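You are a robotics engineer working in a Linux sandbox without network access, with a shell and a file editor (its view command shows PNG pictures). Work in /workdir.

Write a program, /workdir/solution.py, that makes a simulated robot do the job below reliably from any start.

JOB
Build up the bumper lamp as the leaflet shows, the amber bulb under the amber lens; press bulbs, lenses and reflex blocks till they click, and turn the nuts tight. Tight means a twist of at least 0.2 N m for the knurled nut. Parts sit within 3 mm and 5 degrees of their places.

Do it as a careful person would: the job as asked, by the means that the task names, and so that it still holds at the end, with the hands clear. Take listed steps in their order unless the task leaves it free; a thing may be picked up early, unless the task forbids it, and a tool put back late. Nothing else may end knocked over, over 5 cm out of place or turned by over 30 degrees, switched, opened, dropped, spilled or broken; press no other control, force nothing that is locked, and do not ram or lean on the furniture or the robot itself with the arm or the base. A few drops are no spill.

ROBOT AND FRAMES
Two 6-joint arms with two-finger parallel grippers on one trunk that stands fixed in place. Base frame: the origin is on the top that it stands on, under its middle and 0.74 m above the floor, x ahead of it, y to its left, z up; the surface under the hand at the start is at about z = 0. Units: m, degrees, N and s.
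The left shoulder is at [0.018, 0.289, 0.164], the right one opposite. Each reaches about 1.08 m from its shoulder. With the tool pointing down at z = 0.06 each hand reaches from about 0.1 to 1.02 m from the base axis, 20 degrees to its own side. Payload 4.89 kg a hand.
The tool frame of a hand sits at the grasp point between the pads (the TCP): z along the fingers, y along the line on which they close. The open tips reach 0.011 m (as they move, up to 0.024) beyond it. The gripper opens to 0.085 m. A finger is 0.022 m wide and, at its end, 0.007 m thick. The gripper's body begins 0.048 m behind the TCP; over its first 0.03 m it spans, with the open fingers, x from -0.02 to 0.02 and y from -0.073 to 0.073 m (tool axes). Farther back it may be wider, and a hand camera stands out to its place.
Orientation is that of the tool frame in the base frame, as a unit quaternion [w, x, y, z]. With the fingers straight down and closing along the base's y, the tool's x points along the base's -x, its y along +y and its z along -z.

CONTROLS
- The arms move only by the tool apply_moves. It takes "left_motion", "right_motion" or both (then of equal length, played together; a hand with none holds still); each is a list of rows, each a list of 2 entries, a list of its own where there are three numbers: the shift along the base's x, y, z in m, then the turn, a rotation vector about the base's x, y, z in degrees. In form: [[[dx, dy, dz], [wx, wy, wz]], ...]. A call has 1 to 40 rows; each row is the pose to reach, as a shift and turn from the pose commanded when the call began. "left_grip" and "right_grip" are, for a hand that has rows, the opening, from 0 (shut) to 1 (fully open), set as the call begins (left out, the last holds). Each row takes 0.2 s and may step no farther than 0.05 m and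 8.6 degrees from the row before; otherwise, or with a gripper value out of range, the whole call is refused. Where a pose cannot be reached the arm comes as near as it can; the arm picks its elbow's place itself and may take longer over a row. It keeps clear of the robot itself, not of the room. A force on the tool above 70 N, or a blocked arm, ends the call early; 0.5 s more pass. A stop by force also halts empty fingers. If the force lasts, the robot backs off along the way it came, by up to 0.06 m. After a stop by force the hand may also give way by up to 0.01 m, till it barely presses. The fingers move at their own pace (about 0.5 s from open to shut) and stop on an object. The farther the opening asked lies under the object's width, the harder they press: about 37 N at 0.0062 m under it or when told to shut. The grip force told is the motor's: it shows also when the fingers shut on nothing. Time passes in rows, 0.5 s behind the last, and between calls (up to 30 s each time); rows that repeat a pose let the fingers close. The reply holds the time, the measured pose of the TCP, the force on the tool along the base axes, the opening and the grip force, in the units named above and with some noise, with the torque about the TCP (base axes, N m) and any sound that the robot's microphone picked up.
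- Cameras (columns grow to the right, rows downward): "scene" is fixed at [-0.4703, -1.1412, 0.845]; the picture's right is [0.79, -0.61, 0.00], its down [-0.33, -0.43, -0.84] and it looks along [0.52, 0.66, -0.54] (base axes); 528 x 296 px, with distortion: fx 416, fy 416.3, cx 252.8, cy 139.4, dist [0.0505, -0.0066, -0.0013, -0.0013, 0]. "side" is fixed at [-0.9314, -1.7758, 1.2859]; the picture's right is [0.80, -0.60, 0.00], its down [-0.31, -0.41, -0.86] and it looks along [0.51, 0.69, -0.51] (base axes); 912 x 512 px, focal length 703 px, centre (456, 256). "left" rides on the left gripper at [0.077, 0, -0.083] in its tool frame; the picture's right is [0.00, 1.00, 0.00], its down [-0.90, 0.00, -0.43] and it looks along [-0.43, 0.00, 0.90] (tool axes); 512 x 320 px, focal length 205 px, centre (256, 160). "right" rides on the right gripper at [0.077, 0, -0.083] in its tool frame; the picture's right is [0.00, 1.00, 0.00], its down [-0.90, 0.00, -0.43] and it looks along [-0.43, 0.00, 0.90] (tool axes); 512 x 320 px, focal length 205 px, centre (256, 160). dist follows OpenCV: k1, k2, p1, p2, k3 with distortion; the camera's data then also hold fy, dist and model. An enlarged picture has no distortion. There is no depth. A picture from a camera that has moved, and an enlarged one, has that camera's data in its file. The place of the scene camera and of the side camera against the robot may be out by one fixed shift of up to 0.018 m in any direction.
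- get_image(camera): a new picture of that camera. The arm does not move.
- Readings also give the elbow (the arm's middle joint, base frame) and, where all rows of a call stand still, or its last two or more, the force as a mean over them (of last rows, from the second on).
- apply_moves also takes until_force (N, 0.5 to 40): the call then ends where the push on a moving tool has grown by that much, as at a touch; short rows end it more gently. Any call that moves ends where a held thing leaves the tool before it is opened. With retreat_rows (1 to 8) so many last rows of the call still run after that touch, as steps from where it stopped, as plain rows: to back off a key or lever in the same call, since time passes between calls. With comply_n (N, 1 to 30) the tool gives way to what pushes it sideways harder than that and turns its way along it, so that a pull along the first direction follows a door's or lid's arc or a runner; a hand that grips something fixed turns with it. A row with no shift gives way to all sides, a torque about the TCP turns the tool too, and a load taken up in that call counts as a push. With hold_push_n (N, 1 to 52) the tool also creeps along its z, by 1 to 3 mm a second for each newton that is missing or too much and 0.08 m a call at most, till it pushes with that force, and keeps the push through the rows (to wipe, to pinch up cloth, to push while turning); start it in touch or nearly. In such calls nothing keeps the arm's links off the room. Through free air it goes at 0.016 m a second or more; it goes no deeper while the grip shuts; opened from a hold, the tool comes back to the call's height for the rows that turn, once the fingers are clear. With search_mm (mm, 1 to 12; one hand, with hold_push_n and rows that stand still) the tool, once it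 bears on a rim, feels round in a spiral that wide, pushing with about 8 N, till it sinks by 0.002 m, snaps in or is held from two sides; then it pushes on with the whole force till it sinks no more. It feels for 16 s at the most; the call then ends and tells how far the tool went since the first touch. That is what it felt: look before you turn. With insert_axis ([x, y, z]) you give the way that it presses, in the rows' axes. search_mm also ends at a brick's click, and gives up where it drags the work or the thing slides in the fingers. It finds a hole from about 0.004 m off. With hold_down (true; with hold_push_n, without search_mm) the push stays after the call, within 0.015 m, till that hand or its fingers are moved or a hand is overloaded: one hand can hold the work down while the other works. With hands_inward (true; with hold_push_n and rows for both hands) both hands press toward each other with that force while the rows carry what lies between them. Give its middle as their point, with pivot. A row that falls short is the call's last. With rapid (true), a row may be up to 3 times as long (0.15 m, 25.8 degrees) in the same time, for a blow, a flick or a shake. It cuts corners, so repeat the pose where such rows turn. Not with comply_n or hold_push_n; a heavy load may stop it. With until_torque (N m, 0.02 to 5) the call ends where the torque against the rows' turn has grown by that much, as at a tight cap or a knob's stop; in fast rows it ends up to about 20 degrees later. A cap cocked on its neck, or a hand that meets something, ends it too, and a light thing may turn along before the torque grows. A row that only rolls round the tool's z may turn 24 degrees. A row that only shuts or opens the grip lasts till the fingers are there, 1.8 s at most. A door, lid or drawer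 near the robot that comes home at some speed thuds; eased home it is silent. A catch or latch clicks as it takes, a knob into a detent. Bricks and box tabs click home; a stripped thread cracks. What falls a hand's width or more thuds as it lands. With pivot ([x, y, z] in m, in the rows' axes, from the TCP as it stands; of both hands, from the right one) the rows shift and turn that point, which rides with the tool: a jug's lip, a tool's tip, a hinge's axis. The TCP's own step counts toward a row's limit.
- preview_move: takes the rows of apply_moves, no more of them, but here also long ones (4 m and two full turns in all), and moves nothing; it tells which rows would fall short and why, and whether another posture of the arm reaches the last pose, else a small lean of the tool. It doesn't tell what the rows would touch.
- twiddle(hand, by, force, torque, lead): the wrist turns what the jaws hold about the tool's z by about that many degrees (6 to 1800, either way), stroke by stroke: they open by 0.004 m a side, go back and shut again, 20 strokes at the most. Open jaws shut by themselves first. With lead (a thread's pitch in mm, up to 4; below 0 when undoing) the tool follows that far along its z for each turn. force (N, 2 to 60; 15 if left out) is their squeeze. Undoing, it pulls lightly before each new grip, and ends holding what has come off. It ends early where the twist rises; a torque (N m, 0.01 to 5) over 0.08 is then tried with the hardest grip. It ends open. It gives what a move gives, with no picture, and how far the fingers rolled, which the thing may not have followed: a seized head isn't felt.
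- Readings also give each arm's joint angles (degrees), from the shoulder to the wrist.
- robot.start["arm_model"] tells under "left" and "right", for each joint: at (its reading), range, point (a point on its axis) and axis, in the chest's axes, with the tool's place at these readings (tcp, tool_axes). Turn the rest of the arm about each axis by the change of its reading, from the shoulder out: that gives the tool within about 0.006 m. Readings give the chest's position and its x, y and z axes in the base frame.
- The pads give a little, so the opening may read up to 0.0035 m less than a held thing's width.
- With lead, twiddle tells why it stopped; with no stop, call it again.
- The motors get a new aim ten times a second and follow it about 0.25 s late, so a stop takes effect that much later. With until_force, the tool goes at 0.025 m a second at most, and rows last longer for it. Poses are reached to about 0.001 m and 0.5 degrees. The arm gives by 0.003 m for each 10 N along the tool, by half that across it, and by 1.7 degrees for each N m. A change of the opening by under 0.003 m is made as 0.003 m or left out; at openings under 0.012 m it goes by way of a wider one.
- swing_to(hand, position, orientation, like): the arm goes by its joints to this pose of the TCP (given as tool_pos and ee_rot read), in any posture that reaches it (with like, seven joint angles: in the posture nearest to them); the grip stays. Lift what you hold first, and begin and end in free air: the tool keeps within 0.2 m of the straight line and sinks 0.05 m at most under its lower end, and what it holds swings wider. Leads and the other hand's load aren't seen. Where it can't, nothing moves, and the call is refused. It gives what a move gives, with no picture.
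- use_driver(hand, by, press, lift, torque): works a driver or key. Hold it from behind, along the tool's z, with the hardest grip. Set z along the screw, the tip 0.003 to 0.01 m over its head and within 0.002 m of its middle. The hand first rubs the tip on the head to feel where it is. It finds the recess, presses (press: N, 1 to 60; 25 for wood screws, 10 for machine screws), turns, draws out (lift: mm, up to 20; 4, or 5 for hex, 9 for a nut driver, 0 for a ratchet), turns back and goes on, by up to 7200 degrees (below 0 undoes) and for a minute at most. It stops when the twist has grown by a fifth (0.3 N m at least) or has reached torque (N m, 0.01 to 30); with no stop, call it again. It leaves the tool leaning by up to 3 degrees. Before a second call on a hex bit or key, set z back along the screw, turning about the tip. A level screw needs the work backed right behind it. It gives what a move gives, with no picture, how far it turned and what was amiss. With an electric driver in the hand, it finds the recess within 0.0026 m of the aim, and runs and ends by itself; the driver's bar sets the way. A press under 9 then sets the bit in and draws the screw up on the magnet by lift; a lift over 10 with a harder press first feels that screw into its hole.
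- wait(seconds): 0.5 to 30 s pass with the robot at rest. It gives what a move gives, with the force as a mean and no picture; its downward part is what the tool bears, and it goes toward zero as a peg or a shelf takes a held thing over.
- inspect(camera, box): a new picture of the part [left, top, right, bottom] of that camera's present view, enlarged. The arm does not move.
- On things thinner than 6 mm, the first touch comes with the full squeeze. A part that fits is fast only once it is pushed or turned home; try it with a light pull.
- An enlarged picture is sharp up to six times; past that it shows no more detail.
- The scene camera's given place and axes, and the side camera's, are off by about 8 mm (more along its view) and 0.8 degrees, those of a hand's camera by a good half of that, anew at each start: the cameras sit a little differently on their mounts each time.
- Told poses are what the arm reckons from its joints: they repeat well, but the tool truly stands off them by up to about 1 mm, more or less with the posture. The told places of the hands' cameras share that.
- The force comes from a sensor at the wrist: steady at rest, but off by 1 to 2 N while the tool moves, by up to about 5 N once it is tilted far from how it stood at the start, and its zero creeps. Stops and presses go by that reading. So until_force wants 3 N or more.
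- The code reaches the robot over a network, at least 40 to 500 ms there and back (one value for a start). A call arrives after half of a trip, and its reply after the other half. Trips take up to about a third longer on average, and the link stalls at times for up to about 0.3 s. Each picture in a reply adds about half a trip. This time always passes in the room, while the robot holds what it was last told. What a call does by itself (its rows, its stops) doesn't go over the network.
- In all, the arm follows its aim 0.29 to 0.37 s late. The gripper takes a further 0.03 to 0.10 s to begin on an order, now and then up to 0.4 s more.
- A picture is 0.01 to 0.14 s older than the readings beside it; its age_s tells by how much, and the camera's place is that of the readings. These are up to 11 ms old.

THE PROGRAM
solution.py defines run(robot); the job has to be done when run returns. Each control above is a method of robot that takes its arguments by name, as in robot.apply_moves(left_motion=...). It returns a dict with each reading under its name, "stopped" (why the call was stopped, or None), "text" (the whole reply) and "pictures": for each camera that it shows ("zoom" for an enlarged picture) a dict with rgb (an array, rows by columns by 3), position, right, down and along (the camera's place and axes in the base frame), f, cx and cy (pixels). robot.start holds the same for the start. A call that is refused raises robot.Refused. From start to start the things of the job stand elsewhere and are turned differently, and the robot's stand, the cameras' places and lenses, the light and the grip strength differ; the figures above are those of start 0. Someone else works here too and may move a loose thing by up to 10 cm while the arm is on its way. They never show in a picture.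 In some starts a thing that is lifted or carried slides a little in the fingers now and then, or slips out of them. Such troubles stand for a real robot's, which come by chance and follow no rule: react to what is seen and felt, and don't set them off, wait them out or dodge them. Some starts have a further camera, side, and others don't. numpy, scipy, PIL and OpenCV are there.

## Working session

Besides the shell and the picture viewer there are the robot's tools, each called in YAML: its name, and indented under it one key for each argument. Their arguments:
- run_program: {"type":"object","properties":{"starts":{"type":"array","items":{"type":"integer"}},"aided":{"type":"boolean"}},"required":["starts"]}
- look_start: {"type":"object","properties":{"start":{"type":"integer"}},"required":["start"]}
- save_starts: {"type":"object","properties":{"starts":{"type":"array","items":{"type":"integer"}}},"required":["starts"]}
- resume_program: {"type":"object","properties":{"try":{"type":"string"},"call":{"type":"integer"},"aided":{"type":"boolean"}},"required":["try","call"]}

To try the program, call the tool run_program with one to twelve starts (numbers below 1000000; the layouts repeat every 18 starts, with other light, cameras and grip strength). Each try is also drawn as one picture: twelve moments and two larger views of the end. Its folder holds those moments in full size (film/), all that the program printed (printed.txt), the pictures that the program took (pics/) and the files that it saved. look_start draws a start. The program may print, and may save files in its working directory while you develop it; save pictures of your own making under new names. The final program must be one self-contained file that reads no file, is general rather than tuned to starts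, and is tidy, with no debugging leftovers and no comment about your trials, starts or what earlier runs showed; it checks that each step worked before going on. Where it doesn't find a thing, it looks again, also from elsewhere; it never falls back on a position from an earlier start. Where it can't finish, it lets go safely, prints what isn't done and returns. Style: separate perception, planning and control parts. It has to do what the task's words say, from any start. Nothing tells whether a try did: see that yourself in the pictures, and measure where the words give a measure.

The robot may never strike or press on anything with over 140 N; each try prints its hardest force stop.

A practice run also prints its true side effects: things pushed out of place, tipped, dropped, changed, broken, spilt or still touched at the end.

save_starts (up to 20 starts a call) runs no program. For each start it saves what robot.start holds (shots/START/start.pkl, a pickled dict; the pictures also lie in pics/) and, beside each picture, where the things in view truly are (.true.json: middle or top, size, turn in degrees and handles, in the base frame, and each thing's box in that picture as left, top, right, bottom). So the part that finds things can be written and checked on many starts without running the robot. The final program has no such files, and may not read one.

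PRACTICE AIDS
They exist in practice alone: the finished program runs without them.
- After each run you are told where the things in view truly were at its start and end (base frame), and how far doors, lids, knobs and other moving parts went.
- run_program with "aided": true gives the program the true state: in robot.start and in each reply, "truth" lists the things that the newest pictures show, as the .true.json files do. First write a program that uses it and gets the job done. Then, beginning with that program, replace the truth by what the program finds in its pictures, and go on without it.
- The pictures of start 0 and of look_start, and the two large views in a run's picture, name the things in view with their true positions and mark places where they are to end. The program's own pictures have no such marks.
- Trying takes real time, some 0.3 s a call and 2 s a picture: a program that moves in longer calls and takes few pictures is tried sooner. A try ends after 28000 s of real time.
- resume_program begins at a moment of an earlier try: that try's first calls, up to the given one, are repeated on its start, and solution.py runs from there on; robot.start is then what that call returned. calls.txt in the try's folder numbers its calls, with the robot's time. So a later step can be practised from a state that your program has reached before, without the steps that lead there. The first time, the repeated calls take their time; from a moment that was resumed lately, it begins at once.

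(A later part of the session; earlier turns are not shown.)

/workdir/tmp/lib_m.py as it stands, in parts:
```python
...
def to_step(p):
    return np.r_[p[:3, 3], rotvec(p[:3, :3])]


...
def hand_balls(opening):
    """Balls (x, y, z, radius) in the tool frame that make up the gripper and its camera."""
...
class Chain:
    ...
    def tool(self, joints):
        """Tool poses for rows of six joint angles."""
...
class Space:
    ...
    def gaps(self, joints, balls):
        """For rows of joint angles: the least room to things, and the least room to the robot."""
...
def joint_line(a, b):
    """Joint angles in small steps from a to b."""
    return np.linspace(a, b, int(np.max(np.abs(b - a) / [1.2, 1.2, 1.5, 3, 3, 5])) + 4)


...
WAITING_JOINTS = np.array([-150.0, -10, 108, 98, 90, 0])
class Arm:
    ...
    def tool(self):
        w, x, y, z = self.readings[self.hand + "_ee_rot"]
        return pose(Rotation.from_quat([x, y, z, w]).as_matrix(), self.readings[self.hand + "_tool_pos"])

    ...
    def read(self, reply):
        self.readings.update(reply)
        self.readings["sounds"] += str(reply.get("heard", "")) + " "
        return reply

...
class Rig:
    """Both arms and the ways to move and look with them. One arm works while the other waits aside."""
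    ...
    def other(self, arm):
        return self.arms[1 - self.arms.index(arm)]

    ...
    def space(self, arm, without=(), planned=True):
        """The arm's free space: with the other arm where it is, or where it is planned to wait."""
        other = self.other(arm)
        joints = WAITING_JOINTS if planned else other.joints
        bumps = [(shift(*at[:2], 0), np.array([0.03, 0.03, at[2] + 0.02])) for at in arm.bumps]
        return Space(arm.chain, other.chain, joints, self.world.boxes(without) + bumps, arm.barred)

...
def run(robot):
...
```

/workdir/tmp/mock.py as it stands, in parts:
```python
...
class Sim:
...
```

```bash
cd /workdir && grep -v -E "OK .*\[\]$" tmp/mock_a.log | cut -c1-260; wc -l tmp/mock_a.log; cat tmp/mock.py
```

```text
8 layout 8 OK calls 556 cpu 80 slips 3 noway 0 [] (collision right hand red lens -0.01318 False)
12 layout 12 OK calls 473 cpu 38 slips 0 noway 0 [] (collision right bezel bezel rest -0.002812 False)
14 layout 15 FAIL 13 calls 591 cpu 77 slips 5 noway 0 [] (let go in the air nut [250.8 -400.1 55.03 179.9 -0.683 0.0079])
16 layout 17 OK calls 658 cpu 97 slips 8 noway 0 [] (collision right hand amber lens -0.005126 False)
18 layout 1 FAIL 13 calls 582 cpu 69 slips 5 noway 0 [] (let go in the air nut [250.6 299.4 54.86 155.1 90.89 -0.1978])
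23 layout 6 FAIL 13 calls 758 cpu 151 slips 13 noway 0 [] (let go in the air nut [250 299.9 54.29 154.6 92.14 -0.7287])
28 layout 11 FAIL 13 calls 487 cpu 58 slips 4 noway 0 [] (CRASH en(t,[o for o in self.things if o is not t and np.linalg.norm(o.at-c)<.4])>gap and box_distance(c,(self.H@shift(0,-.075,0),np.array([.75,.35,.2])))<0
                    ~~~^^^^^^^^^^^^^^^^^^^^^^^^^^^^^^^^^^^^^^^^^^^^^^^^^^^^^^^^^^^^^^^^^^^^^^^^
  File "/workdir/tmp/mock.py", line 22, in pen
    sk=t.skin(); return min([box_distance(sk,b).min() for o in others for b in o.boxes()]+[min(box_distance(o.skin(),b).min() for b in t.boxes()) for o in others if o.kind in KIT])
                        ~~~^^^^^^^^^^^^^^^^^^^^^^^^^^^^^^^^^^^^^^^^^^^^^^^^^^^^^^^^^^^^^^^^^^^^^^^^^^^^^^^^^^^^^^^^^^^^^^^^^^^^^^^^^^^^^^^^^^^^^^^^^^^^^^^^^^^^^^^^^^^^^^^^^^^^^^^^^
ValueError: min() iterable argument is empty
)
29 layout 12 OK calls 455 cpu 42 slips 0 noway 0 [] (collision right bezel bezel rest -0.002749 False)
31 layout 15 FAIL 13 calls 600 cpu 97 slips 3 noway 0 [] (let go in the air nut [248.7 -99.99 54.54 48.32 -172.9 0.1866])
37 layout 3 OK calls 510 cpu 57 slips 2 noway 0 [] (collision left hand red lens -0.009329 False)
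39 layout 5 FAIL 13 calls 532 cpu 84 slips 4 noway 0 [] (let go in the air nut [250 50.27 54.77 127.4 -126.9 -0.3815])
43 layout 9 FAIL 4 calls 317 cpu 16 slips 2 noway 0 ['#316 PRINT Stopped: the clear bulb could not be found. Not fitted: clear bulb, amber bulb, white lens, red lens, amber lens, reflex block, reflex block, bezel, nut, nut.']
48 layout 15 FAIL 13 calls 656 cpu 116 slips 8 noway 0 [] (let go in the air nut [248.7 -100.4 55.12 46.86 -173.5 -0.0023])
54 layout 3 OK calls 782 cpu 181 slips 13 noway 0 [] (collision right hand red lens -0.003612 False)
55 layout 4 FAIL 13 calls 618 cpu 97 slips 8 noway 1 [] (let go in the air nut [250.9 301.1 54.36 -173 47.76 0.473])
56 layout 5 FAIL 4 calls 192 cpu 176 slips 2 noway 1 ['#192 PRINT Stopped: the clear bulb could not be fitted. Not fitted: clear bulb, amber bulb, white lens, red lens, amber lens, reflex block, reflex block, bezel, nut, nut.', '#192 PRINT While clearing the h
63 layout 12 OK calls 462 cpu 49 slips 0 noway 0 [] (collision right bezel bezel rest -0.002579 False)
65 layout 15 FAIL 13 calls 627 cpu 105 slips 4 noway 1 [] (let go in the air nut [248.6 -99.72 54.3 157 -87.89 0.3846])
76 layout 8 OK calls 598 cpu 85 slips 5 noway 1 [] (collision right hand amber lens -0.006256 False)
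80 layout 12 OK calls 455 cpu 51 slips 0 noway 0 [] (collision right bezel bezel rest -0.002969 False)
93 layout 8 OK calls 531 cpu 73 slips 2 noway 3 [] (collision right hand amber lens -0.01148 False)
95 tmp/mock_a.log
"""Dry runs of planning and control with made-up perception. usage: mock.py libfile first last"""
import sys,pickle,time,traceback,importlib.util,os
os.environ['OMP_NUM_THREADS']=os.environ['OPENBLAS_NUM_THREADS']='1'
spec=importlib.util.spec_from_file_location('lib',sys.argv[1]); lib=importlib.util.module_from_spec(spec); sys.modules['lib']=lib; spec.loader.exec_module(lib)
from lib import *
cv2.setNumThreads(1)
L=pickle.load(open('/workdir/tmp/layouts.pkl','rb'))
K={k.name:k for k in list(KIT)+[BEZEL,HOUSING,LEAFLET]+list(PROPS)}
LOG=[]; EVENTS=[]
def fmt(x):
    if isinstance(x,np.ndarray):
        if x.shape==(4,4): x=to_step(x)
        if x.shape==(6,): x=x*[1e3,1e3,1e3,1,1,1]
        return '['+' '.join('%.4g'%v for v in x.ravel().round(4))+']'
    if isinstance(x,(tuple,list)): return '('+' '.join(map(fmt,x))+')'
    return '%.4g'%x if isinstance(x,float) else str(x)
def note(*a): LOG.append('#%d '%S.calls+' '.join(map(fmt,a)))
def event(*a): note('EVENT',*a); EVENTS.append(fmt(a))
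lib.note=note; lib.keep=lambda *a,**k:None; lib.print=lambda *a:note('PRINT',*a)
def noisy(p,s=0.0005,a=0.4): return nudge(p,np.r_[rng.normal(0,s,2),rng.normal(0,s/2),rng.normal(0,a/3,2),rng.normal(0,a)])
def pen(t,others):
    sk=t.skin(); return min([box_distance(sk,b).min() for o in others for b in o.boxes()]+[min(box_distance(o.skin(),b).min() for b in t.boxes()) for o in others if o.kind in KIT])
class Sim:
    class Refused(Exception): pass
    def __init__(self,seed):
        s=L[sorted(L)[seed%len(L)]]; self.calls=0; self.time=0
        self.things=[Thing(K[t['kind']],t['pose'].copy()) for t in s['things']]; self.H=self.things[0].pose
        for t in self.things:
            if t.kind in LENSES.values() and rng.random()<.5: t.pose=t.pose@turn(Y,180)
        self.chain={h:Chain(s['start']['arm_model'][h],s['start']['chest position']) for h in HANDS}
        self.cmd={'left':tool_at([.548,.121,.294]+rng.normal(0,.02,3)),'right':tool_at([.594,-.541,.365]+rng.normal(0,.02,3))}
        self.tool=dict(self.cmd); self.q={h:self.chain[h].joints(self.cmd[h],0)[0] for h in HANDS}
        self.open={h:.085 for h in HANDS}; self.held={h:None for h in HANDS}; self.clicked=set(); self.turns={}
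        self.slip=rng.choice([0,0.015,0.03]); self.move_at=rng.integers(60,400) if rng.random()<.6 else -1
        for t in self.things:
            if t.kind in KIT and t.kind is not BEZEL and rng.random()<.15: self.displace(t)
        self.start={**self.reply(),**s['start']}
    def free(self,t,gap=0.001):
        c=t.at; return (pen(t,[o for o in self.things if o is not t and np.linalg.norm(o.at-c)<.4])>gap and box_distance(c,(self.H@shift(0,-.075,0),np.array([.75,.35,.2])))<0
            and c[0]<self.H[0,3]+.32 and min(np.linalg.norm(c[:2]-k.base[:2]) for k in self.chain.values())>.115 and np.linalg.norm(c[:2])>.09)
    def displace(self,t):
        old=t.pose
        for _ in range(30):
            t.pose=nudge(old,np.r_[rng.uniform(-.07,.07,2),0,0,0,rng.uniform(-30,30)])
            if self.free(t,.015): return True
        t.pose=old
    def land(self,t):
        if t.kind is BEZEL: rests=[shift(0,0,t.kind.half[2])@turn(Z,np.degrees(np.arctan2(t.pose[1,0],t.pose[0,0])))]
        else: rests=t.kind.rests+[r@turn(X,180) for r in t.kind.rests if t.kind not in BULBS]
        at=t.at*[1,1,0]
        for k in range(3000):
            t.pose=shift(at+np.r_[rng.normal(0,.02+k*.0005,2),0])@turn(Z,rng.uniform(-1,1)*(20 if t.kind is BEZEL else 180))@rests[rng.integers(len(rests))]
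            if self.free(t): return
    def reply(self,**more):
        r=dict(stopped=None,text='',**{}); r.update(more)
        for h in HANDS:
            x,y,z,w=Rotation.from_matrix(self.tool[h][:3,:3]).as_quat()
            r.update({h+'_ee_rot':[w,x,y,z],h+'_tool_pos':self.tool[h][:3,3].round(4),h+'_joint angles':np.insert(self.q[h],2,0).round(1),h+'_opening':self.open[h],h+'_force':[0,0,0],h+'_finger_force':39 if self.held[h] else 0})
        return r
    def home(self,t):
        loc=carry(inverse(self.H),t.at)
        xs=BAYS if t.kind is REFLECTOR or t.kind in BULBS or t.kind in LENSES.values() else END_BAYS if t.kind is BLOCK else STUDS if t.kind is NUT else (0,)
        for x in xs:
            if np.hypot(loc[0]-x*MM,loc[1])<.003 and t.pose[2,2]>.99: return min(Seat(t.kind,x).poses(self.H),key=lambda p:gap_between(p,t.pose)[1])
    def grip(self,h,o):
        if self.held[h]:
            t,_,w=self.held[h]
            if o>w:
                self.held[h]=None; home=self.home(t)
                if home is not None and t.at[2]-home[2,3]<.009: t.pose=home; t.fitted=True
                elif t.skin()[:,2].min()<.004: t.pose=shift(t.at*[1,1,0])@laid_flat(t.kind,t.pose)
                else: event('let go in the air',t.kind.name,t.pose); self.land(t)
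            else: return
        elif o<self.open[h]:
            for t in self.things:
                if t.kind not in KIT or t.fitted or np.linalg.norm(t.at-self.tool[h][:3,3])>.2: continue
                tip=fingertip(min(self.open[h],.05)); g=np.stack(np.meshgrid(np.linspace(-.011,.011,7),np.arange(-self.open[h]/2,self.open[h]/2,.0005),np.linspace(tip-.03,tip-.001,9)),-1).reshape(-1,3)
                m=np.min([box_distance(carry(self.tool[h],g),b) for b in t.boxes()],axis=0)<0
                if m.sum()>5:
                    lo,hi=g[m,1].min(),g[m,1].max(); w=hi-lo
                    if t.kind is NUT and w>.024 and w<.04: w=.0255
                    if t.kind in BULBS and w>.018 and w<.03: w=.02
                    if w>o:
                        self.held[h]=t,shift(0,-(lo+hi)/2,0)@inverse(self.tool[h])@t.pose,w; self.open[h]=w-.001; return
        self.open[h]=o
    def apply_moves(self,**k):
        self.calls+=1
        if self.calls>2500: raise RuntimeError('too many calls')
        if self.calls==self.move_at:
            c=[t for t in self.things if t.kind in KIT and t.kind is not BEZEL and not t.fitted and all(not v or v[0] is not t for v in self.held.values()) and all(np.linalg.norm(t.at-p[:3,3])>.15 for p in self.tool.values())]
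            if c: t=c[rng.integers(len(c))]; self.displace(t); note('MOVED',t.kind.name,t.pose)
        h='left' if 'left_motion' in k else 'right'; rows=k[h+'_motion']; base=last=self.cmd[h]
        ps=[nudge(base,np.r_[a,b]) for a,b in rows]
        if not 1<=len(ps)<=40: event('refused rows'); raise self.Refused('rows')
        for p in ps:
            f,a=gap_between(last,p); last=p
            if f>.05 or a>8.6: event('refused step',f,a); raise self.Refused('step')
        if h+'_grip' in k: self.grip(h,k[h+'_grip']*.085)
        self.time+=1+.2*len(ps); more={}; hit=False
        for i,p in enumerate(ps):
            q=self.chain[h].joints(p,0)[0]
            if np.isnan(q[0]): event('out of reach',h,p); self.cmd[h]=ps[-1]; return self.reply()
            if np.abs(q-self.q[h]).max()>60: event('joint jump',h,q,self.q[h])
            self.cmd[h]=p; self.tool[h]=noisy(p,.0002,.15); self.q[h]=q
            t=self.held[h] and self.held[h][0]
            if t: t.pose=self.tool[h]@self.held[h][1]
            tip=carry(p,[0,0,fingertip(self.open[h])])
            if 'until_force' in k:
                stop=False
                if t: home=self.home(t); stop=t.skin()[:,2].min()<.0005 or (home is not None and t.at[2]<home[2,3]+(.007 if t.kind is NUT else .001))
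                elif self.open[h]<.002:
                    for o in self.things:
                        if o.fitted and FITTINGS[o.kind].clicks and np.linalg.norm((o.at-tip)[:2])<.004 and tip[2]<o.at[2]+o.kind.half[2]:
                            stop=True
                            if k['until_force']>20 and id(o) not in self.clicked: self.clicked.add(id(o)); more['heard']='snap'
                if stop: more['stopped']='the force on the tool changed'; break
            elif t and len(ps)>1 and t.at[2]>.05 and rng.random()<self.slip*(3 if i==0 else 0)+self.slip/8:
                self.held[h]=None; self.open[h]-=.005; self.land(t); note('SLIP',t.kind.name,t.pose); self.cmd[h]=self.tool[h]
                more['stopped']='the held thing left the tool; the commanded pose is now the measured one'; break
            if not hit and p[2,3]<.35:
                b=hand_balls(self.open[h]); c=carry(p,b[:,:3]); sk=t.skin()[::5] if t and self.home(t) is None else None
                for o in self.things:
                    if o is t or np.linalg.norm(o.at-p[:3,3])>.45 or (self.open[h]<.002 and o.fitted and np.linalg.norm((o.at-tip)[:2])<.004): continue
                    d=min((box_distance(c,x)-b[:,3]).min() for x in o.boxes()); e=min(box_distance(sk,x).min() for x in o.boxes()) if sk is not None else 1
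                    if min(d,e)<-.0025: hit=True; event('collision',h,'hand' if d<e else t.kind.name,o.kind.name,min(d,e),'until_force' in k); break
        return self.reply(**more)
    def preview_move(self,**k): self.calls+=1; return dict(text='fall short' if rng.random()<.2 else 'in reach')
    def twiddle(self,hand,by,**k):
        self.calls+=1
        if self.held[hand]: self.grip(hand,.034); self.turns[hand]=0
        self.turns[hand]+=1; done=self.turns[hand]>2
        return self.reply(**{'fingers rolled':350 if done else 900,'stopped':'torque asked for' if done else None})
def picture(self,arm,around=None):
    S.calls+=1; S.time+=.5
    v=View(arm.tool@CAMERA_MOUNT,arm.focal,arm.tool,arm.opening,self.rods(arm,arm.joints,self.other(arm).joints)); v.hand,v.told=arm.hand,v.pose; v.open_pixels=lambda *a:None
    return v
lib.Rig.picture=picture
def seen(t,p):
    sk=t.skin()[::7]; return p.shows(sk,[o for o in S.things if o is not t and np.linalg.norm(o.at-t.at)<.4]).mean()
def nearest(at,kinds,reach):
    c=[t for t in S.things if t.kind in kinds and not t.fitted and np.linalg.norm(t.at-at)<reach]
    return min(c,key=lambda t:np.linalg.norm(t.at-at),default=None)
def alike(t,start):
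    flips=[np.eye(4),turn(Z,180)]+([turn(Y,180),turn(X,180)] if t.kind.pattern or t.kind is NUT else [])
    if t.kind is NUT: return pose(start[:3,:3],t.at)
    return min((t.pose@f for f in flips),key=lambda p:gap_between(p,start)[1])
def unknown(known): return [t for t in S.things if t.kind in KIT and t.kind is not BEZEL and not t.fitted and all(np.linalg.norm(t.at-k.at)>.01 for k in known if k.kind in KIT and k.kind is not BEZEL)]
class MSurvey:
    def __init__(self,pictures,bench): self.pictures=pictures
    def find(self,kind,known,freedom=None): return Fit(noisy(next(t for t in S.things if t.kind is kind).pose,.001,.2),.8,1)
    def spots(self,known): return [t.at*[1,1,0]+.012*Z for t in unknown(known) if any(seen(t,p)>.6 for p in self.pictures)]
    def new_spots(self,kind,known,*a): return self.spots(known)
lib.Survey=MSurvey
lib.camera_fix=lambda ps,h:(np.eye(4),noisy(S.H,.0004,.08),6); lib.strip_colours=lambda *a:['white','red','amber']
def recognise(p,spot,kinds,known,bench):
    t=min((t for t in unknown(known) if t.kind in kinds and np.linalg.norm(t.at-spot)<.045),key=lambda t:np.linalg.norm(t.at-spot),default=None)
    if not t: return None
    s=seen(t,p); at=t.pose@(turn(Y,180) if t.kind.pattern and rng.random()<.5 else np.eye(4))
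    if (t.kind.pattern or t.kind is NUT) and at[2,2]<-.9: at=at@turn(Y,180)
    return Find(Thing(t.kind,noisy(at,.001,1),likeness=.85*np.sqrt(s)),s)
lib.recognise=recognise
lib.recognise_fallen=lambda ps,spot,kind,known,bench:max(filter(None,[recognise(p,spot,[kind],known,bench) for p in ps]),key=lambda f:f.likeness,default=None)
lib.fallen_bezel=lambda ps,last,known:Fit(noisy(next(t for t in S.things if t.kind is BEZEL).pose),.8,1)
def settled_fit(kind,start,ps,others):
    t=nearest(start[:3,3],[kind],.012)
    return Fit(noisy(alike(t,start)),.85,1 if kind is BEZEL else seen(t,ps[-1])) if t else Fit(start,.1,1)
lib.settled_fit=settled_fit; lib.scan_edges=lambda shape,poses,*a,**k:poses[:1]
lib.held_fit=lambda kind,exp,p:Fit(noisy(alike(S.held[p.hand][0],exp),.0002,.1),.8,1)
lib.fit_edges=lambda shape,start,*a:Fit(start,.8 if any(t.fitted and np.linalg.norm(t.at-start[:3,3])<.004 for t in S.things) else .1,1)
lib.ripple=lambda p,th,end:.02*(nearest(th.at,[th.kind],.02).pose[:3,2]@th.pose[:3,2]*end>0)
os.makedirs('/workdir/tmp/mock',exist_ok=True)
for seed in range(int(sys.argv[2]),int(sys.argv[3])+1):
    rng=np.random.default_rng(seed); LOG.clear(); EVENTS.clear(); S=Sim(seed); t0=time.process_time()
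    try: lib.run(S)
    except Exception: event('CRASH',traceback.format_exc()[-700:])
    done=sum(t.fitted for t in S.things); open('/workdir/tmp/mock/%d.txt'%seed,'w').write('\n'.join(LOG)+'\n')
    print(seed,'layout',sorted(L)[seed%len(L)],'OK' if done==14 else 'FAIL %d'%done,'calls',S.calls,'cpu %.0f'%(time.process_time()-t0),'slips',sum('SLIP' in l for l in LOG),'noway',sum('no way' in l for l in LOG),[l for l in LOG if 'Stopped' in l or 'clearing' in l],*EVENTS[:4],flush=True)
```

```bash
cd /workdir && for s in 8 16 37 54 76 93; do echo "== $s"; grep -B4 -A3 EVENT tmp/mock/$s.txt | cut -c1-200 | head -9; done; echo == 43; tail -22 tmp/mock/43.txt | cut -c1-200; echo == 56; grep -B12 -A6 "EVENT" tmp/mock/56.txt | head -30 | cut -c1-200
```

```text
== 8
#267 leg red lens (right False 9.823 0.006 [0 13.45 13.45 100.8 100.8 -41.77] [420 -380 26.75 0 0 180])
#268 SLIP red lens [273.7 -540.8 30 94.44 48.72 -94.44]
#268 PRINT While fitting the red lens: the right hand lost what it held.
#268 TROUBLE the right hand lost what it held
#269 EVENT collision right hand red lens -0.01318 False
#270 PRINT While fitting the red lens: the red lens slipped out of the fingers.
#270 TROUBLE the red lens slipped out of the fingers
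#273 spot [0.2737 -0.5408 0.012] (red lens 0.85 1 [274.1 -540.6 30.22 94.38 49.05 -95.05])
== 16
#403 shut 0.042 0.0432
#404 SLIP amber lens [337.4 -573.3 30 -2.543 89.97 2.543]
#404 PRINT While fitting the amber lens: the right hand lost what it held.
#404 TROUBLE the right hand lost what it held
#405 EVENT collision right hand amber lens -0.005126 False
#406 PRINT While fitting the amber lens: the amber lens slipped out of the fingers.
#406 TROUBLE the amber lens slipped out of the fingers
#409 spot [0.3374 -0.5733 0.012] (amber lens 0.85 1 [337.7 -574.1 29.56 2.086 -89.71 2.549])
== 37
#315 shut 0.042 0.0432
#316 SLIP red lens [141.3 161 30 3.053 89.96 -3.053]
#316 PRINT While fitting the red lens: the left hand lost what it held.
#316 TROUBLE the left hand lost what it held
#317 EVENT collision left hand red lens -0.009329 False
#318 PRINT While fitting the red lens: the red lens slipped out of the fingers.
#318 TROUBLE the red lens slipped out of the fingers
#322 spot [0.1413 0.161 0.012] (red lens 0.85 1 [142.9 161.5 28.89 3.174 89.87 -3.412])
== 54
#450 shut 0.042 0.0432
#451 SLIP red lens [130.5 -49.98 30 100.3 42.39 -100.3]
#451 PRINT While fitting the red lens: the right hand lost what it held.
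#451 TROUBLE the right hand lost what it held
#452 EVENT collision right hand red lens -0.003612 False
#453 PRINT While fitting the red lens: the red lens slipped out of the fingers.
#453 TROUBLE the red lens slipped out of the fingers
#457 spot [0.1305 -0.05 0.012] (red lens 0.85 1 [131.2 -51.19 29.57 -100.3 -42.39 -100.6])
== 76
#378 shut 0.0415 0.0432
#379 SLIP amber lens [355.6 -368.4 30 -61.69 73.82 61.69]
#379 PRINT While fitting the amber lens: the right hand lost what it held.
#379 TROUBLE the right hand lost what it held
#380 EVENT collision right hand amber lens -0.006256 False
#381 PRINT While fitting the amber lens: the amber lens slipped out of the fingers.
#381 TROUBLE the amber lens slipped out of the fingers
#384 spot [0.3556 -0.3684 0.012] (amber lens 0.85 1 [355.3 -368.5 29.72 -60.42 74.22 61.41])
== 93
#333 leg amber lens (right False 9.533 0.006 [0 13.45 13.45 100.8 100.8 -41.77] [360 -380 26.75 0 0 180])
#334 SLIP amber lens [354.2 -391.7 30 -57.08 76.25 57.08]
#334 PRINT While fitting the amber lens: the right hand lost what it held.
#334 TROUBLE the right hand lost what it held
#335 EVENT collision right hand amber lens -0.01148 False
#336 PRINT While fitting the amber lens: the amber lens slipped out of the fingers.
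#336 TROUBLE the amber lens slipped out of the fingers
#339 spot [0.3542 -0.3917 0.012] (amber lens 0.85 1 [353 -391.5 30.61 -56.56 75.93 57.06])
== 43
#176 PRINT While fitting the clear bulb: the clear bulb slipped out of the fingers.
#176 TROUBLE the clear bulb slipped out of the fingers
#179 fallen False
#187 changes ([0.3137 -0.2182 0.012])
#187 fallen False
#189 spot [0.3097 -0.2665 0.012] None
#191 spot [0.3097 -0.2665 0.012] None
#194 spot [0.3097 -0.2665 0.012] None
#194 fallen None
#209 changes ([0.3137 -0.2182 0.012])
#230 fallen False
#248 fallen False
#269 fallen False
#287 fallen False
#294 changes ([0.3137 -0.2182 0.012])
#294 fallen False
#296 spot [0.2476 -0.2492 0.0488] None
#298 spot [0.2476 -0.2492 0.0488] None
#301 spot [0.2476 -0.2492 0.0488] None
#301 fallen None
#316 changes ([0.3137 -0.2182 0.012])
#316 PRINT Stopped: the clear bulb could not be found. Not fitted: clear bulb, amber bulb, white lens, red lens, amber lens, reflex block, reflex block, bezel, nut, nut.
== 56
#173 seated 0.8 1 [0 0 0 0 0 0]
#175 touch [0.372 0.155 -1.552 0.0697 0.0836 0.2564]
#176 press 25 [-0.028 -0.045 -2.452 -0.0243 0.0402 0.0972] 0
#177 leg clear bulb (right True 7.165 0.006 [-17.67 -3.588 19.73 -12.51 124.5 6.512] [249.7 -98.62 53.66 -0.165 0.2277 -90.05])
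#185 refit clear bulb 0.85 1 [-1.266 0.0214 0.0082 -0.2622 -0.4253 -0.4086]
#185 joint 0.85 1 [0.4008 -0.2533 0.7409 0.0754 -0.1194 -0.0063]
#187 down False [0.2977 0.6098 0.0331 0.046 0.1012 -0.2114]
#188 shut 0.019 0.02
#189 leg clear bulb (right True 3.517 0.006 [-17.64 -3.761 19.73 -13.12 124.5 6.831] [249.7 -98.62 53.66 -0.165 0.2277 -90.05])
#190 SLIP clear bulb [253 280.2 10 71.25 55.3 -11.28]
#190 PRINT While fitting the clear bulb: the right hand lost what it held.
#190 TROUBLE the right hand lost what it held
#192 EVENT out of reach right [242.4 300.2 128.1 72.72 -128.7 22.88]
#192 PRINT While fitting the clear bulb: the right arm fell short by 0.025 m.
#192 TROUBLE the right arm fell short by 0.025 m
#192 leg clear bulb (left False 12.62 0.006 [-17.92 -3.81 7.5 -9.423 89.64 9.423] [200 180 10 15.22 90.49 -33.7])
#192 PRINT While fitting the clear bulb: the right arm is hemmed in.
#192 TROUBLE the right arm is hemmed in
#192 leg clear bulb (left False 12.62 0.006 [-17.92 -3.81 7.5 -9.423 89.64 9.423] [200 180 10 15.22 90.49 -33.7])
```

```bash
cd /workdir && cat src/10_shape.py
```

```text
# ======================================================================================
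# Models of the things (sizes in this part are in millimetres)
# ======================================================================================

ANY, LIGHT, DARK = np.zeros(3), np.full(3, 1 / 3), np.full(3, -1 / 3)
REDDISH, YELLOWISH, BLUISH = np.array([1, -0.5, -0.5]), np.array([0.3, 0.7, -1]), np.array([-1, 0.2, 0.8])
WARM, BRASSY = np.array([0.9, 0.2, -0.3]), np.array([0, 1.5, -1.5])


class Shape:
    """The edges by which a thing is seen. An edge's tone tells how its inner side differs in colour."""

    def __init__(self, middle=0.0):
        self.origin = middle * Z
        self.edges = np.zeros((0, 6, 3))  # start, end, the two faces' normals, inward, tone
        self.creases = np.zeros(0, bool)
        self.solids = []

    def _add(self, start, end, first, second, inward, tone, creases):
        columns = (start - self.origin) * MM, (end - self.origin) * MM, first, second, inward, tone
        self.edges = np.r_[self.edges, np.stack(np.broadcast_arrays(*columns), axis=1)]
        self.creases = np.r_[self.creases, np.full(len(start), creases)]
        return self

    def solid(self, points):
        """A convex piece that hides what lies behind it."""
        self.solids.append(np.unique(ConvexHull((points - self.origin) * MM).equations.round(7), axis=0))
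        return self

    def outline(self, points, tone):
        """The outline of a convex piece, from whichever side it is seen."""
        hull = ConvexHull(points)
        face, corner = np.nonzero(hull.neighbors > np.arange(len(hull.simplices))[:, None])
        first, second = hull.equations[face, :3], hull.equations[hull.neighbors[face, corner], :3]
        bent = np.sum(first * second, axis=1) < 0.99999
        start, end = (points[hull.simplices[face, (corner + k) % 3]][bent] for k in (1, 2))
        return self._add(start, end, first[bent], second[bent], -unit(first + second)[bent], tone, False)

    def body(self, points, tone):
        return self.outline(points, tone).solid(points)

    def window(self, points, facing, tone):
        """The rim of an opening that one looks through."""
        following = np.roll(points, -1, axis=0)
        walls = unit(np.cross(Z, following - points))
        return self._add(points, following, facing, walls, -unit(facing + walls), tone, False)

    def lines(self, start, end, facing):
        return self._add(start, end, facing, facing, unit(np.cross(facing, end - start)), ANY, True)

    def loop(self, points, facing, tone=ANY):
        """A flat closed line that shows from the side it is facing."""
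        following = np.roll(points, -1, axis=0)
        inward = unit(np.cross(facing, following - points))
        inward *= np.sign(np.sum(inward * (points.mean(axis=0) - points)))
        return self._add(points, following, facing, facing, inward, tone, True)

    def in_any_light(self):
        """The same shape for when its pale parts may be shaded, and so darker than what is behind them."""
        shape = copy.deepcopy(self)
        shape.edges[shape.edges[:, 5].sum(axis=1) > 0.5, 5] = ANY
        return shape


def block_of(half_x, half_y, low, high, centre=(0, 0)):
    return np.r_[rectangle(half_x, half_y, low, centre), rectangle(half_x, half_y, high, centre)]


def box_of(points):
    low, high = points.min(axis=0) * MM, points.max(axis=0) * MM
    return shift((low + high) / 2), (high - low) / 2


@dataclass(eq=False)
class Kind:
    """A sort of thing: how it looks, the boxes that it fills and the ways in which it can lie."""
    name: str
    colour: str
    shape: Shape
    boxes: list
    rests: list = field(default_factory=lambda: [np.eye(4)])
    yaws: range = range(0, 180, 10)
    pattern: float = 0.0  # the pitch of the pattern by which its top is told from its bottom

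    @property
    def half(self):
        return np.max([np.abs(carry(at, corners(half))).max(axis=0) for at, half in self.boxes], axis=0)


@dataclass(eq=False)
class Thing:
    kind: Kind
    pose: np.ndarray
    fitted: bool = False
    top_known: bool = False
    likeness: float = 1.0  # how well the pictures in which it was found bear out its model

    @property
    def at(self):
        return self.pose[:3, 3]

    @property
    def in_doubt(self):
        """Whether it is still open which end is the top."""
        return bool(self.kind.pattern) and not self.top_known

    def boxes(self):
        return [(self.pose @ at, half) for at, half in self.kind.boxes]

    def corners(self, margin=0.0):
        return np.concatenate([carry(at, corners(half + margin)) for at, half in self.boxes()])

    def skin(self):
        """Points all along the thing's edges."""
        start, end = self.kind.shape.edges[:, 0], self.kind.shape.edges[:, 1]
        return carry(self.pose, np.linspace(start, end, 6, endpoint=False).reshape(-1, 3))


def boxy_part(name, colour, shape, size, pattern=0.0):
    """A part whose origin is its middle and that can lie on any face; the first rest is upright."""
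    half = np.array(size) * MM / 2
    rests = [shift(half[2] * Z), shift(half[1] * Z) @ turn(X, 90), shift(half[0] * Z) @ turn(Y, 90)]
    return Kind(name, colour, shape, [(np.eye(4), half)], rests, pattern=pattern * MM)


def reflector():
    shape = Shape(10.25).outline(np.r_[block_of(25.8, 17.5, 0, 19.1), rectangle(24.7, 16.4, 20.5)], ANY)
    rings = [rectangle(25.8, 17.5, 0), rectangle(25.8, 17.5, 19.1), rectangle(24.7, 16.4, 20.5),
             rectangle(23.35, 14.9, 20.5), rectangle(11.5, 7.05, 7.4), rectangle(11.5, 7.05, 0)]
    for k in range(4):
        shape.solid(np.concatenate([points[[k - 1, k]] for points in rings]))
    shape.loop(rings[3], Z).lines(rings[3], rings[4], Z).loop(rings[4], Z).loop(rings[5], -Z, DARK)
    kind = boxy_part("reflector", "grey", shape, (51.6, 35, 20.5))
    kind.rests.append(kind.rests[0] @ turn(X, 180))
    return kind


def bulb_shape(tone=None):
    """The black wedge base and the glass; without a tone, the glass only hides what is behind it."""
    profile = ((5.5, 14), (8.9, 18), (9.95, 22), (9.95, 35), (8.1, 39.1), (5.3, 41.1), (1, 42))
    glass = np.concatenate([ring(radius, z, 20) for radius, z in profile])
    shape = Shape(21).body(np.r_[rectangle(6.8, 1.8, 0), block_of(8, 3, 1.2, 13.9)], DARK).solid(glass)
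    return shape if tone is None else shape.outline(glass, tone)


def bulb(name, colour, tone):
    rests = [shift(0.01 * Z) @ turn(Y, 90) @ turn(Z, roll) for roll in (0, -45, 45, 90)]
    boxes = [box_of(block_of(10, 10, -7, 21)), box_of(block_of(8, 3, -21, -7))]
    return Kind(name, colour, bulb_shape(tone), boxes, rests, range(0, 360, 12))


def lens(colour, tone):
    points = np.r_[rounded(27.9, 19.3, 2.1, 0.9), rounded(29.7, 21.1, 3.9, 3.5), rounded(29.7, 21.1, 3.9, 50.5),
                   rounded(28, 19.4, 2.4, 52.6), rectangle(24.5, 17, 53.7)]
    return boxy_part(colour + " lens", colour, Shape(26.75).body(points, tone), (60, 43.2, 53.5), 3.9)


def reflex_block():
    points = np.r_[block_of(10.95, 21.45, 0.3, 23.9), rectangle(8.85, 19.35, 26)]
    return boxy_part("reflex block", "red", Shape(13).body(points, REDDISH), (22, 43.2, 26), 3.0)


def nut():
    points = np.r_[ring(12.1, 0), ring(12.9, 0.8), ring(12.9, 14.2), ring(12.1, 15)]
    return Kind("nut", "brass", Shape(7.5).body(points, BRASSY), [box_of(block_of(13, 13, -7.5, 7.5))],
                [shift(0.0075 * Z)], range(1))


def bezel():
    shape = Shape(5.75).outline(np.r_[rounded(167.8, 28.9, 6, 0.2), rounded(167.8, 28.9, 6, 11.3)], DARK)
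    pieces = []
    for side, z in ((-1, 0.2), (1, 11.3)):
        shape.window(rectangle(121.8, 22.55, z), side * Z, DARK)
        shape.loop(ring(4, 11.3, 12) + 150 * side * X, Z, DARK)
        pieces += [block_of(165, 3.15, 0.2, 11.3, (0, 25.75 * side)), block_of(23, 27, 0.2, 11.3, (144.8 * side, 0))]
    for piece in pieces:
        shape.solid(piece)
    boxes = [box_of(piece - shape.origin) for piece in pieces]
    return Kind("bezel", "black", shape, boxes, [shift(0.015 * Z)], range(0, 180, 3))


def mirroring(bezel_shape):
    """The bezel for when its window's long walls mirror the bench, so that their top edges show instead."""
    shape, window = copy.deepcopy(bezel_shape), rectangle(121.8, 22.55, 11.3)
    other = np.any(np.abs(shape.edges[:, 3, 1:2]) < 0.999, axis=1) | (np.abs(shape.edges[:, 0, 1]) > 0.025)
    shape.edges, shape.creases = shape.edges[other], shape.creases[other]
    return shape.lines(window[::2], window[1::2], Z)


BAYS, END_BAYS, STUDS = (-64, 0, 64), (-109, 109), (-150, 150)
FLOOR, RIM, SOCKET_TOP, STUD_TOP, STRIP_PLACE = 24, 30.2, 37.5, 55, (37.5, 11.1)


def housing():
    shape = Shape().body(block_of(168, 28.9, 11.1, RIM), DARK).loop(rectangle(121.7, 23.05, RIM), Z)
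    shape.loop(rectangle(189.7, 50.45, 11.1, (0, 6.5)), Z).solid(block_of(189.7, 50.45, 0, 11, (0, 6.5)))
    pieces = [block_of(190, 51, 0, 11, (0, 6.5)), block_of(168, 29, 0, RIM), block_of(187, 19, 0, 25)]
    for x in BAYS:
        shape.loop(rectangle(11.1, 6.7, SOCKET_TOP, (x, 0)), Z, LIGHT)
        shape.loop(rectangle(8.3, 3.3, SOCKET_TOP - 0.2, (x, 0)), Z, DARK)
        shape.loop(rectangle(26.1, 4.6, STRIP_PLACE[1], (x, STRIP_PLACE[0])), Z, X)
        pieces.append(block_of(11.5, 7, FLOOR, SOCKET_TOP + 0.5, (x, 0)))
    for x in STUDS:
        shape.body(np.r_[ring(2.9, RIM, 12), ring(2.9, STUD_TOP, 12)] + x * X, LIGHT)
        pieces.append(block_of(3, 3, RIM, STUD_TOP, (x, 0)))
    return Kind("housing", "dark", shape, [box_of(piece) for piece in pieces], yaws=range(0, 360, 3))


def leaflet():
    face = np.array([[210, -96.5, 0], [210, 57, 265], [-210, 57, 265], [-210, -96.5, 0]])
    slope = np.degrees(np.arctan2(153.5, 265))
    shape = Shape().loop(face, turn(X, -slope)[:3, :3] @ -Y, WARM).solid(np.r_[face, rectangle(210, 96.5, 0)])
    slab = shift(face.mean(axis=0) * MM) @ turn(X, -slope) @ shift(0.03 * Y), np.array([213, 33, 153]) * MM
    return Kind("leaflet", "white", shape, [slab, box_of(block_of(213, 25, 0, 268, (0, 75)))])


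def prop(name, colour, tone, pieces):
    shape = Shape()
    for piece in pieces:
        shape.body(piece, tone)
    return Kind(name, colour, shape, [box_of(piece) for piece in pieces], yaws=range(0, 180, 5))


REFLECTOR, BLOCK, NUT, BEZEL, HOUSING, LEAFLET = reflector(), reflex_block(), nut(), bezel(), housing(), leaflet()
BULBS = CLEAR_BULB, AMBER_BULB = bulb("clear bulb", "white", LIGHT), bulb("amber bulb", "amber", WARM)
WEDGE, MIRRORING_BEZEL = bulb_shape(), mirroring(BEZEL.shape)
LENSES = {"white": lens("white", LIGHT), "red": lens("red", REDDISH), "amber": lens("amber", YELLOWISH)}
KIT = {REFLECTOR: 3, CLEAR_BULB: 2, AMBER_BULB: 1, **dict.fromkeys(LENSES.values(), 1), BLOCK: 2, BEZEL: 1, NUT: 2}
PARTS_BOX = prop("parts box", "brown", YELLOWISH, [block_of(110, 60, 0, 100)])
PROPS = (PARTS_BOX,
         prop("bulb stand", "blue", BLUISH, [block_of(74.5, 24, 0, 4)]
              + [block_of(12.5, 8, 4, 16, (x, 0)) for x in (-50, 0, 50)]),
         prop("bezel rest", "brown", YELLOWISH, [block_of(101, 9, 0, 2)]
              + [block_of(6.5, 37.5, 0, 12, (x, 0)) for x in (-101, 101)]))


@dataclass
class Fitting:
    """How a part goes in. Heights are those of its middle: at home, and from there up."""
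    height: float
    hover: float
    entry: float
    push: float
    slack: float  # so far short of where the hand takes it, the part is in its seat all the same
    clicks: bool = False
    let_go: tuple = (0,)


FITTINGS = {REFLECTOR: Fitting(34.3, 30, 17, 8, 3),
            **dict.fromkeys(BULBS, Fitting(49, 28, 13, 10, 1.6, True, (1.5, 3, 4.5))),
            **dict.fromkeys(LENSES.values(), Fitting(50.75, 64, 10, 10, 4.2, True)),
            BLOCK: Fitting(37, 64, 10, 10, 4.2, True),
            BEZEL: Fitting(36, 58, 28, 10, 3),
            NUT: Fitting(49.3, 30, 18, 5, 3, False, (7,))}
```

```bash
cd /workdir && pkill -f mock.py; cat tmp/edit.py; cat > tmp/t43.py <<'E'
import sys,pickle
sys.argv=['mock.py','lib_m.py','1','0']
src=open('/workdir/tmp/mock.py').read()
exec(src[:src.index("for seed in range(")])
class Stop(BaseException): pass
orig=lib.Rig.stand_aside
def sa(self,arm):
    try: orig(self,arm)
    except Trouble:
        global RIG,ARM; RIG,ARM=self,arm; raise Stop
lib.Rig.stand_aside=sa
rng=np.random.default_rng(56); S=Sim(56)
try: lib.run(S)
except Stop: pass
np.set_printoptions(precision=3,suppress=True,linewidth=200)
sp=RIG.space(ARM,(),False); balls=hand_balls(ARM.opening)
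print(ARM.joints,to_step(ARM.tool),sp.gaps([ARM.joints,WAITING_JOINTS],balls))
for j in ARM.trail[-12:]: print(j,to_step(ARM.chain.tool(j)[0]),sp.gaps(j,balls))
for j in joint_line(ARM.joints,ARM.trail[-1]): print(sp.gaps(j,balls))
print(RIG.other(ARM).joints)
for t in RIG.world.things: print(t.kind.name,to_step(t.pose))
E
cd tmp && time python3 t43.py
```

```text
def sub(path, old, new, count=1):
    path='/workdir/'+path
    t=open(path).read()
    assert old in t, (path, old[:80])
    open(path,'w').write(t.replace(old,new,count))
def between(path, start, end, new):
    path='/workdir/'+path
    t=open(path).read(); a=t.index(start); b=t.index(end,a) if end else len(t)
    open(path,'w').write(t[:a]+new+t[b:])
[64.4 67.8 17.1 50.1 86.8  4.5] [   0.242    0.3      0.103   72.603 -128.718   22.812] (array([0.012, 0.088]), array([0.037, 0.079]))
[ 58.744  21.803 111.809 144.375  61.29  -68.41 ] [   0.147    0.205    0.098 -147.077   68.713   40.098] (array([0.074]), array([0.108]))
[ 58.7  21.8 111.8 144.4  61.2 -68.4] [   0.147    0.206    0.099 -146.986   68.727   40.204] (array([0.074]), array([0.108]))
[64.102 56.164 48.195 56.022 71.453 15.804] [   0.145    0.237    0.076   44.581 -122.764   21.232] (array([0.017]), array([0.039]))
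[63.1 49.9 51.1 54.9 73.6 24. ] [   0.157    0.217    0.13    37.042 -128.832   25.252] (array([0.088]), array([0.052]))
[76.862 16.202 80.27  97.497 94.382 76.823] [  0.087   0.203   0.288  -0.    175.5     0.   ] (array([0.088]), array([0.073]))
[76.8 16.2 80.3 97.6 94.3 76.9] [  0.087   0.203   0.288   0.216 175.563   0.142] (array([0.088]), array([0.074]))
[-150.  -10.  108.   98.   90.   -0.] [ -0.232  -0.743   0.286 173.867  46.587   0.   ] (array([0.088]), array([0.079]))
[-150.  -10.  108.   98.   90.    0.] [ -0.232  -0.743   0.286 173.867  46.587   0.   ] (array([0.088]), array([0.079]))
[ 16.197   4.427  52.784  35.52  108.015  55.117] [   0.399   -0.26     0.549  -51.189 -160.194   40.423] (array([0.088]), array([0.053]))
[ 53.405  35.833  84.32  116.611  59.687 -96.992] [   0.257    0.274    0.097 -160.508   43.854   43.76 ] (array([0.008]), array([0.109]))
[ 53.4  35.8  84.3 116.6  59.7 -97. ] [   0.257    0.275    0.097 -160.49    43.827   43.71 ] (array([0.008]), array([0.109]))
[64.479 67.505 21.622 54.087 87.1    4.126] [   0.242    0.3      0.077   73.265 -128.35    23.202] (array([0.005]), array([0.036]))
(array([0.012]), array([0.037]))
(array([0.01]), array([0.037]))
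(array([0.007]), array([0.036]))
(array([0.005]), array([0.036]))
(array([0.005]), array([0.036]))
(array([0.005]), array([0.036]))
(array([0.005]), array([0.036]))
[-150.   -10.   108.    98.    90.    -0.1]
housing [ 0.249 -0.099  0.     0.228  0.165 89.945]
leaflet [  0.613  -0.024   0.002  -0.234  -0.678 -90.19 ]
bezel [  0.386  -0.126   0.014   7.435   5.44  103.152]
parts box [ 0.648 -0.623 -0.    -0.154 -0.135 93.609]
bulb stand [ 0.316  0.222  0.001  0.036 -0.094 89.884]
bezel rest [ 0.366 -0.1   -0.001  0.115 -0.106 89.497]
reflector [ 0.25  -0.035  0.035  0.228  0.165 89.945]
red lens [ 0.39  -0.457  0.022 89.969  4.871  5.095]
reflex block [  0.2    -0.56    0.013   0.147  -0.124 141.347]
nut [ 0.261 -0.517  0.007  0.366  0.545 -0.582]
reflex block [  0.304  -0.36    0.013  -0.414   0.124 111.691]
amber lens [ 0.226 -0.411  0.021 86.78  29.213 28.217]
white lens [ 0.292 -0.602  0.022 73.421 61.933 63.342]
reflector [  0.25   -0.163   0.034  -0.165   0.228 -90.055]
amber bulb [   0.409    0.354    0.01  -119.859    2.524  118.813]
reflector [ 0.25  -0.099  0.034  0.228  0.165 89.945]
clear bulb [  0.232   0.283   0.06  -53.413  75.014  36.648]
nut [ 0.128 -0.154  0.008  0.307 -0.242 -0.37 ]
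clear bulb [  0.25   -0.163   0.049  -0.165   0.228 -90.055]
real	0m31.937s
user	0m31.069s
sys	0m0.715s
```

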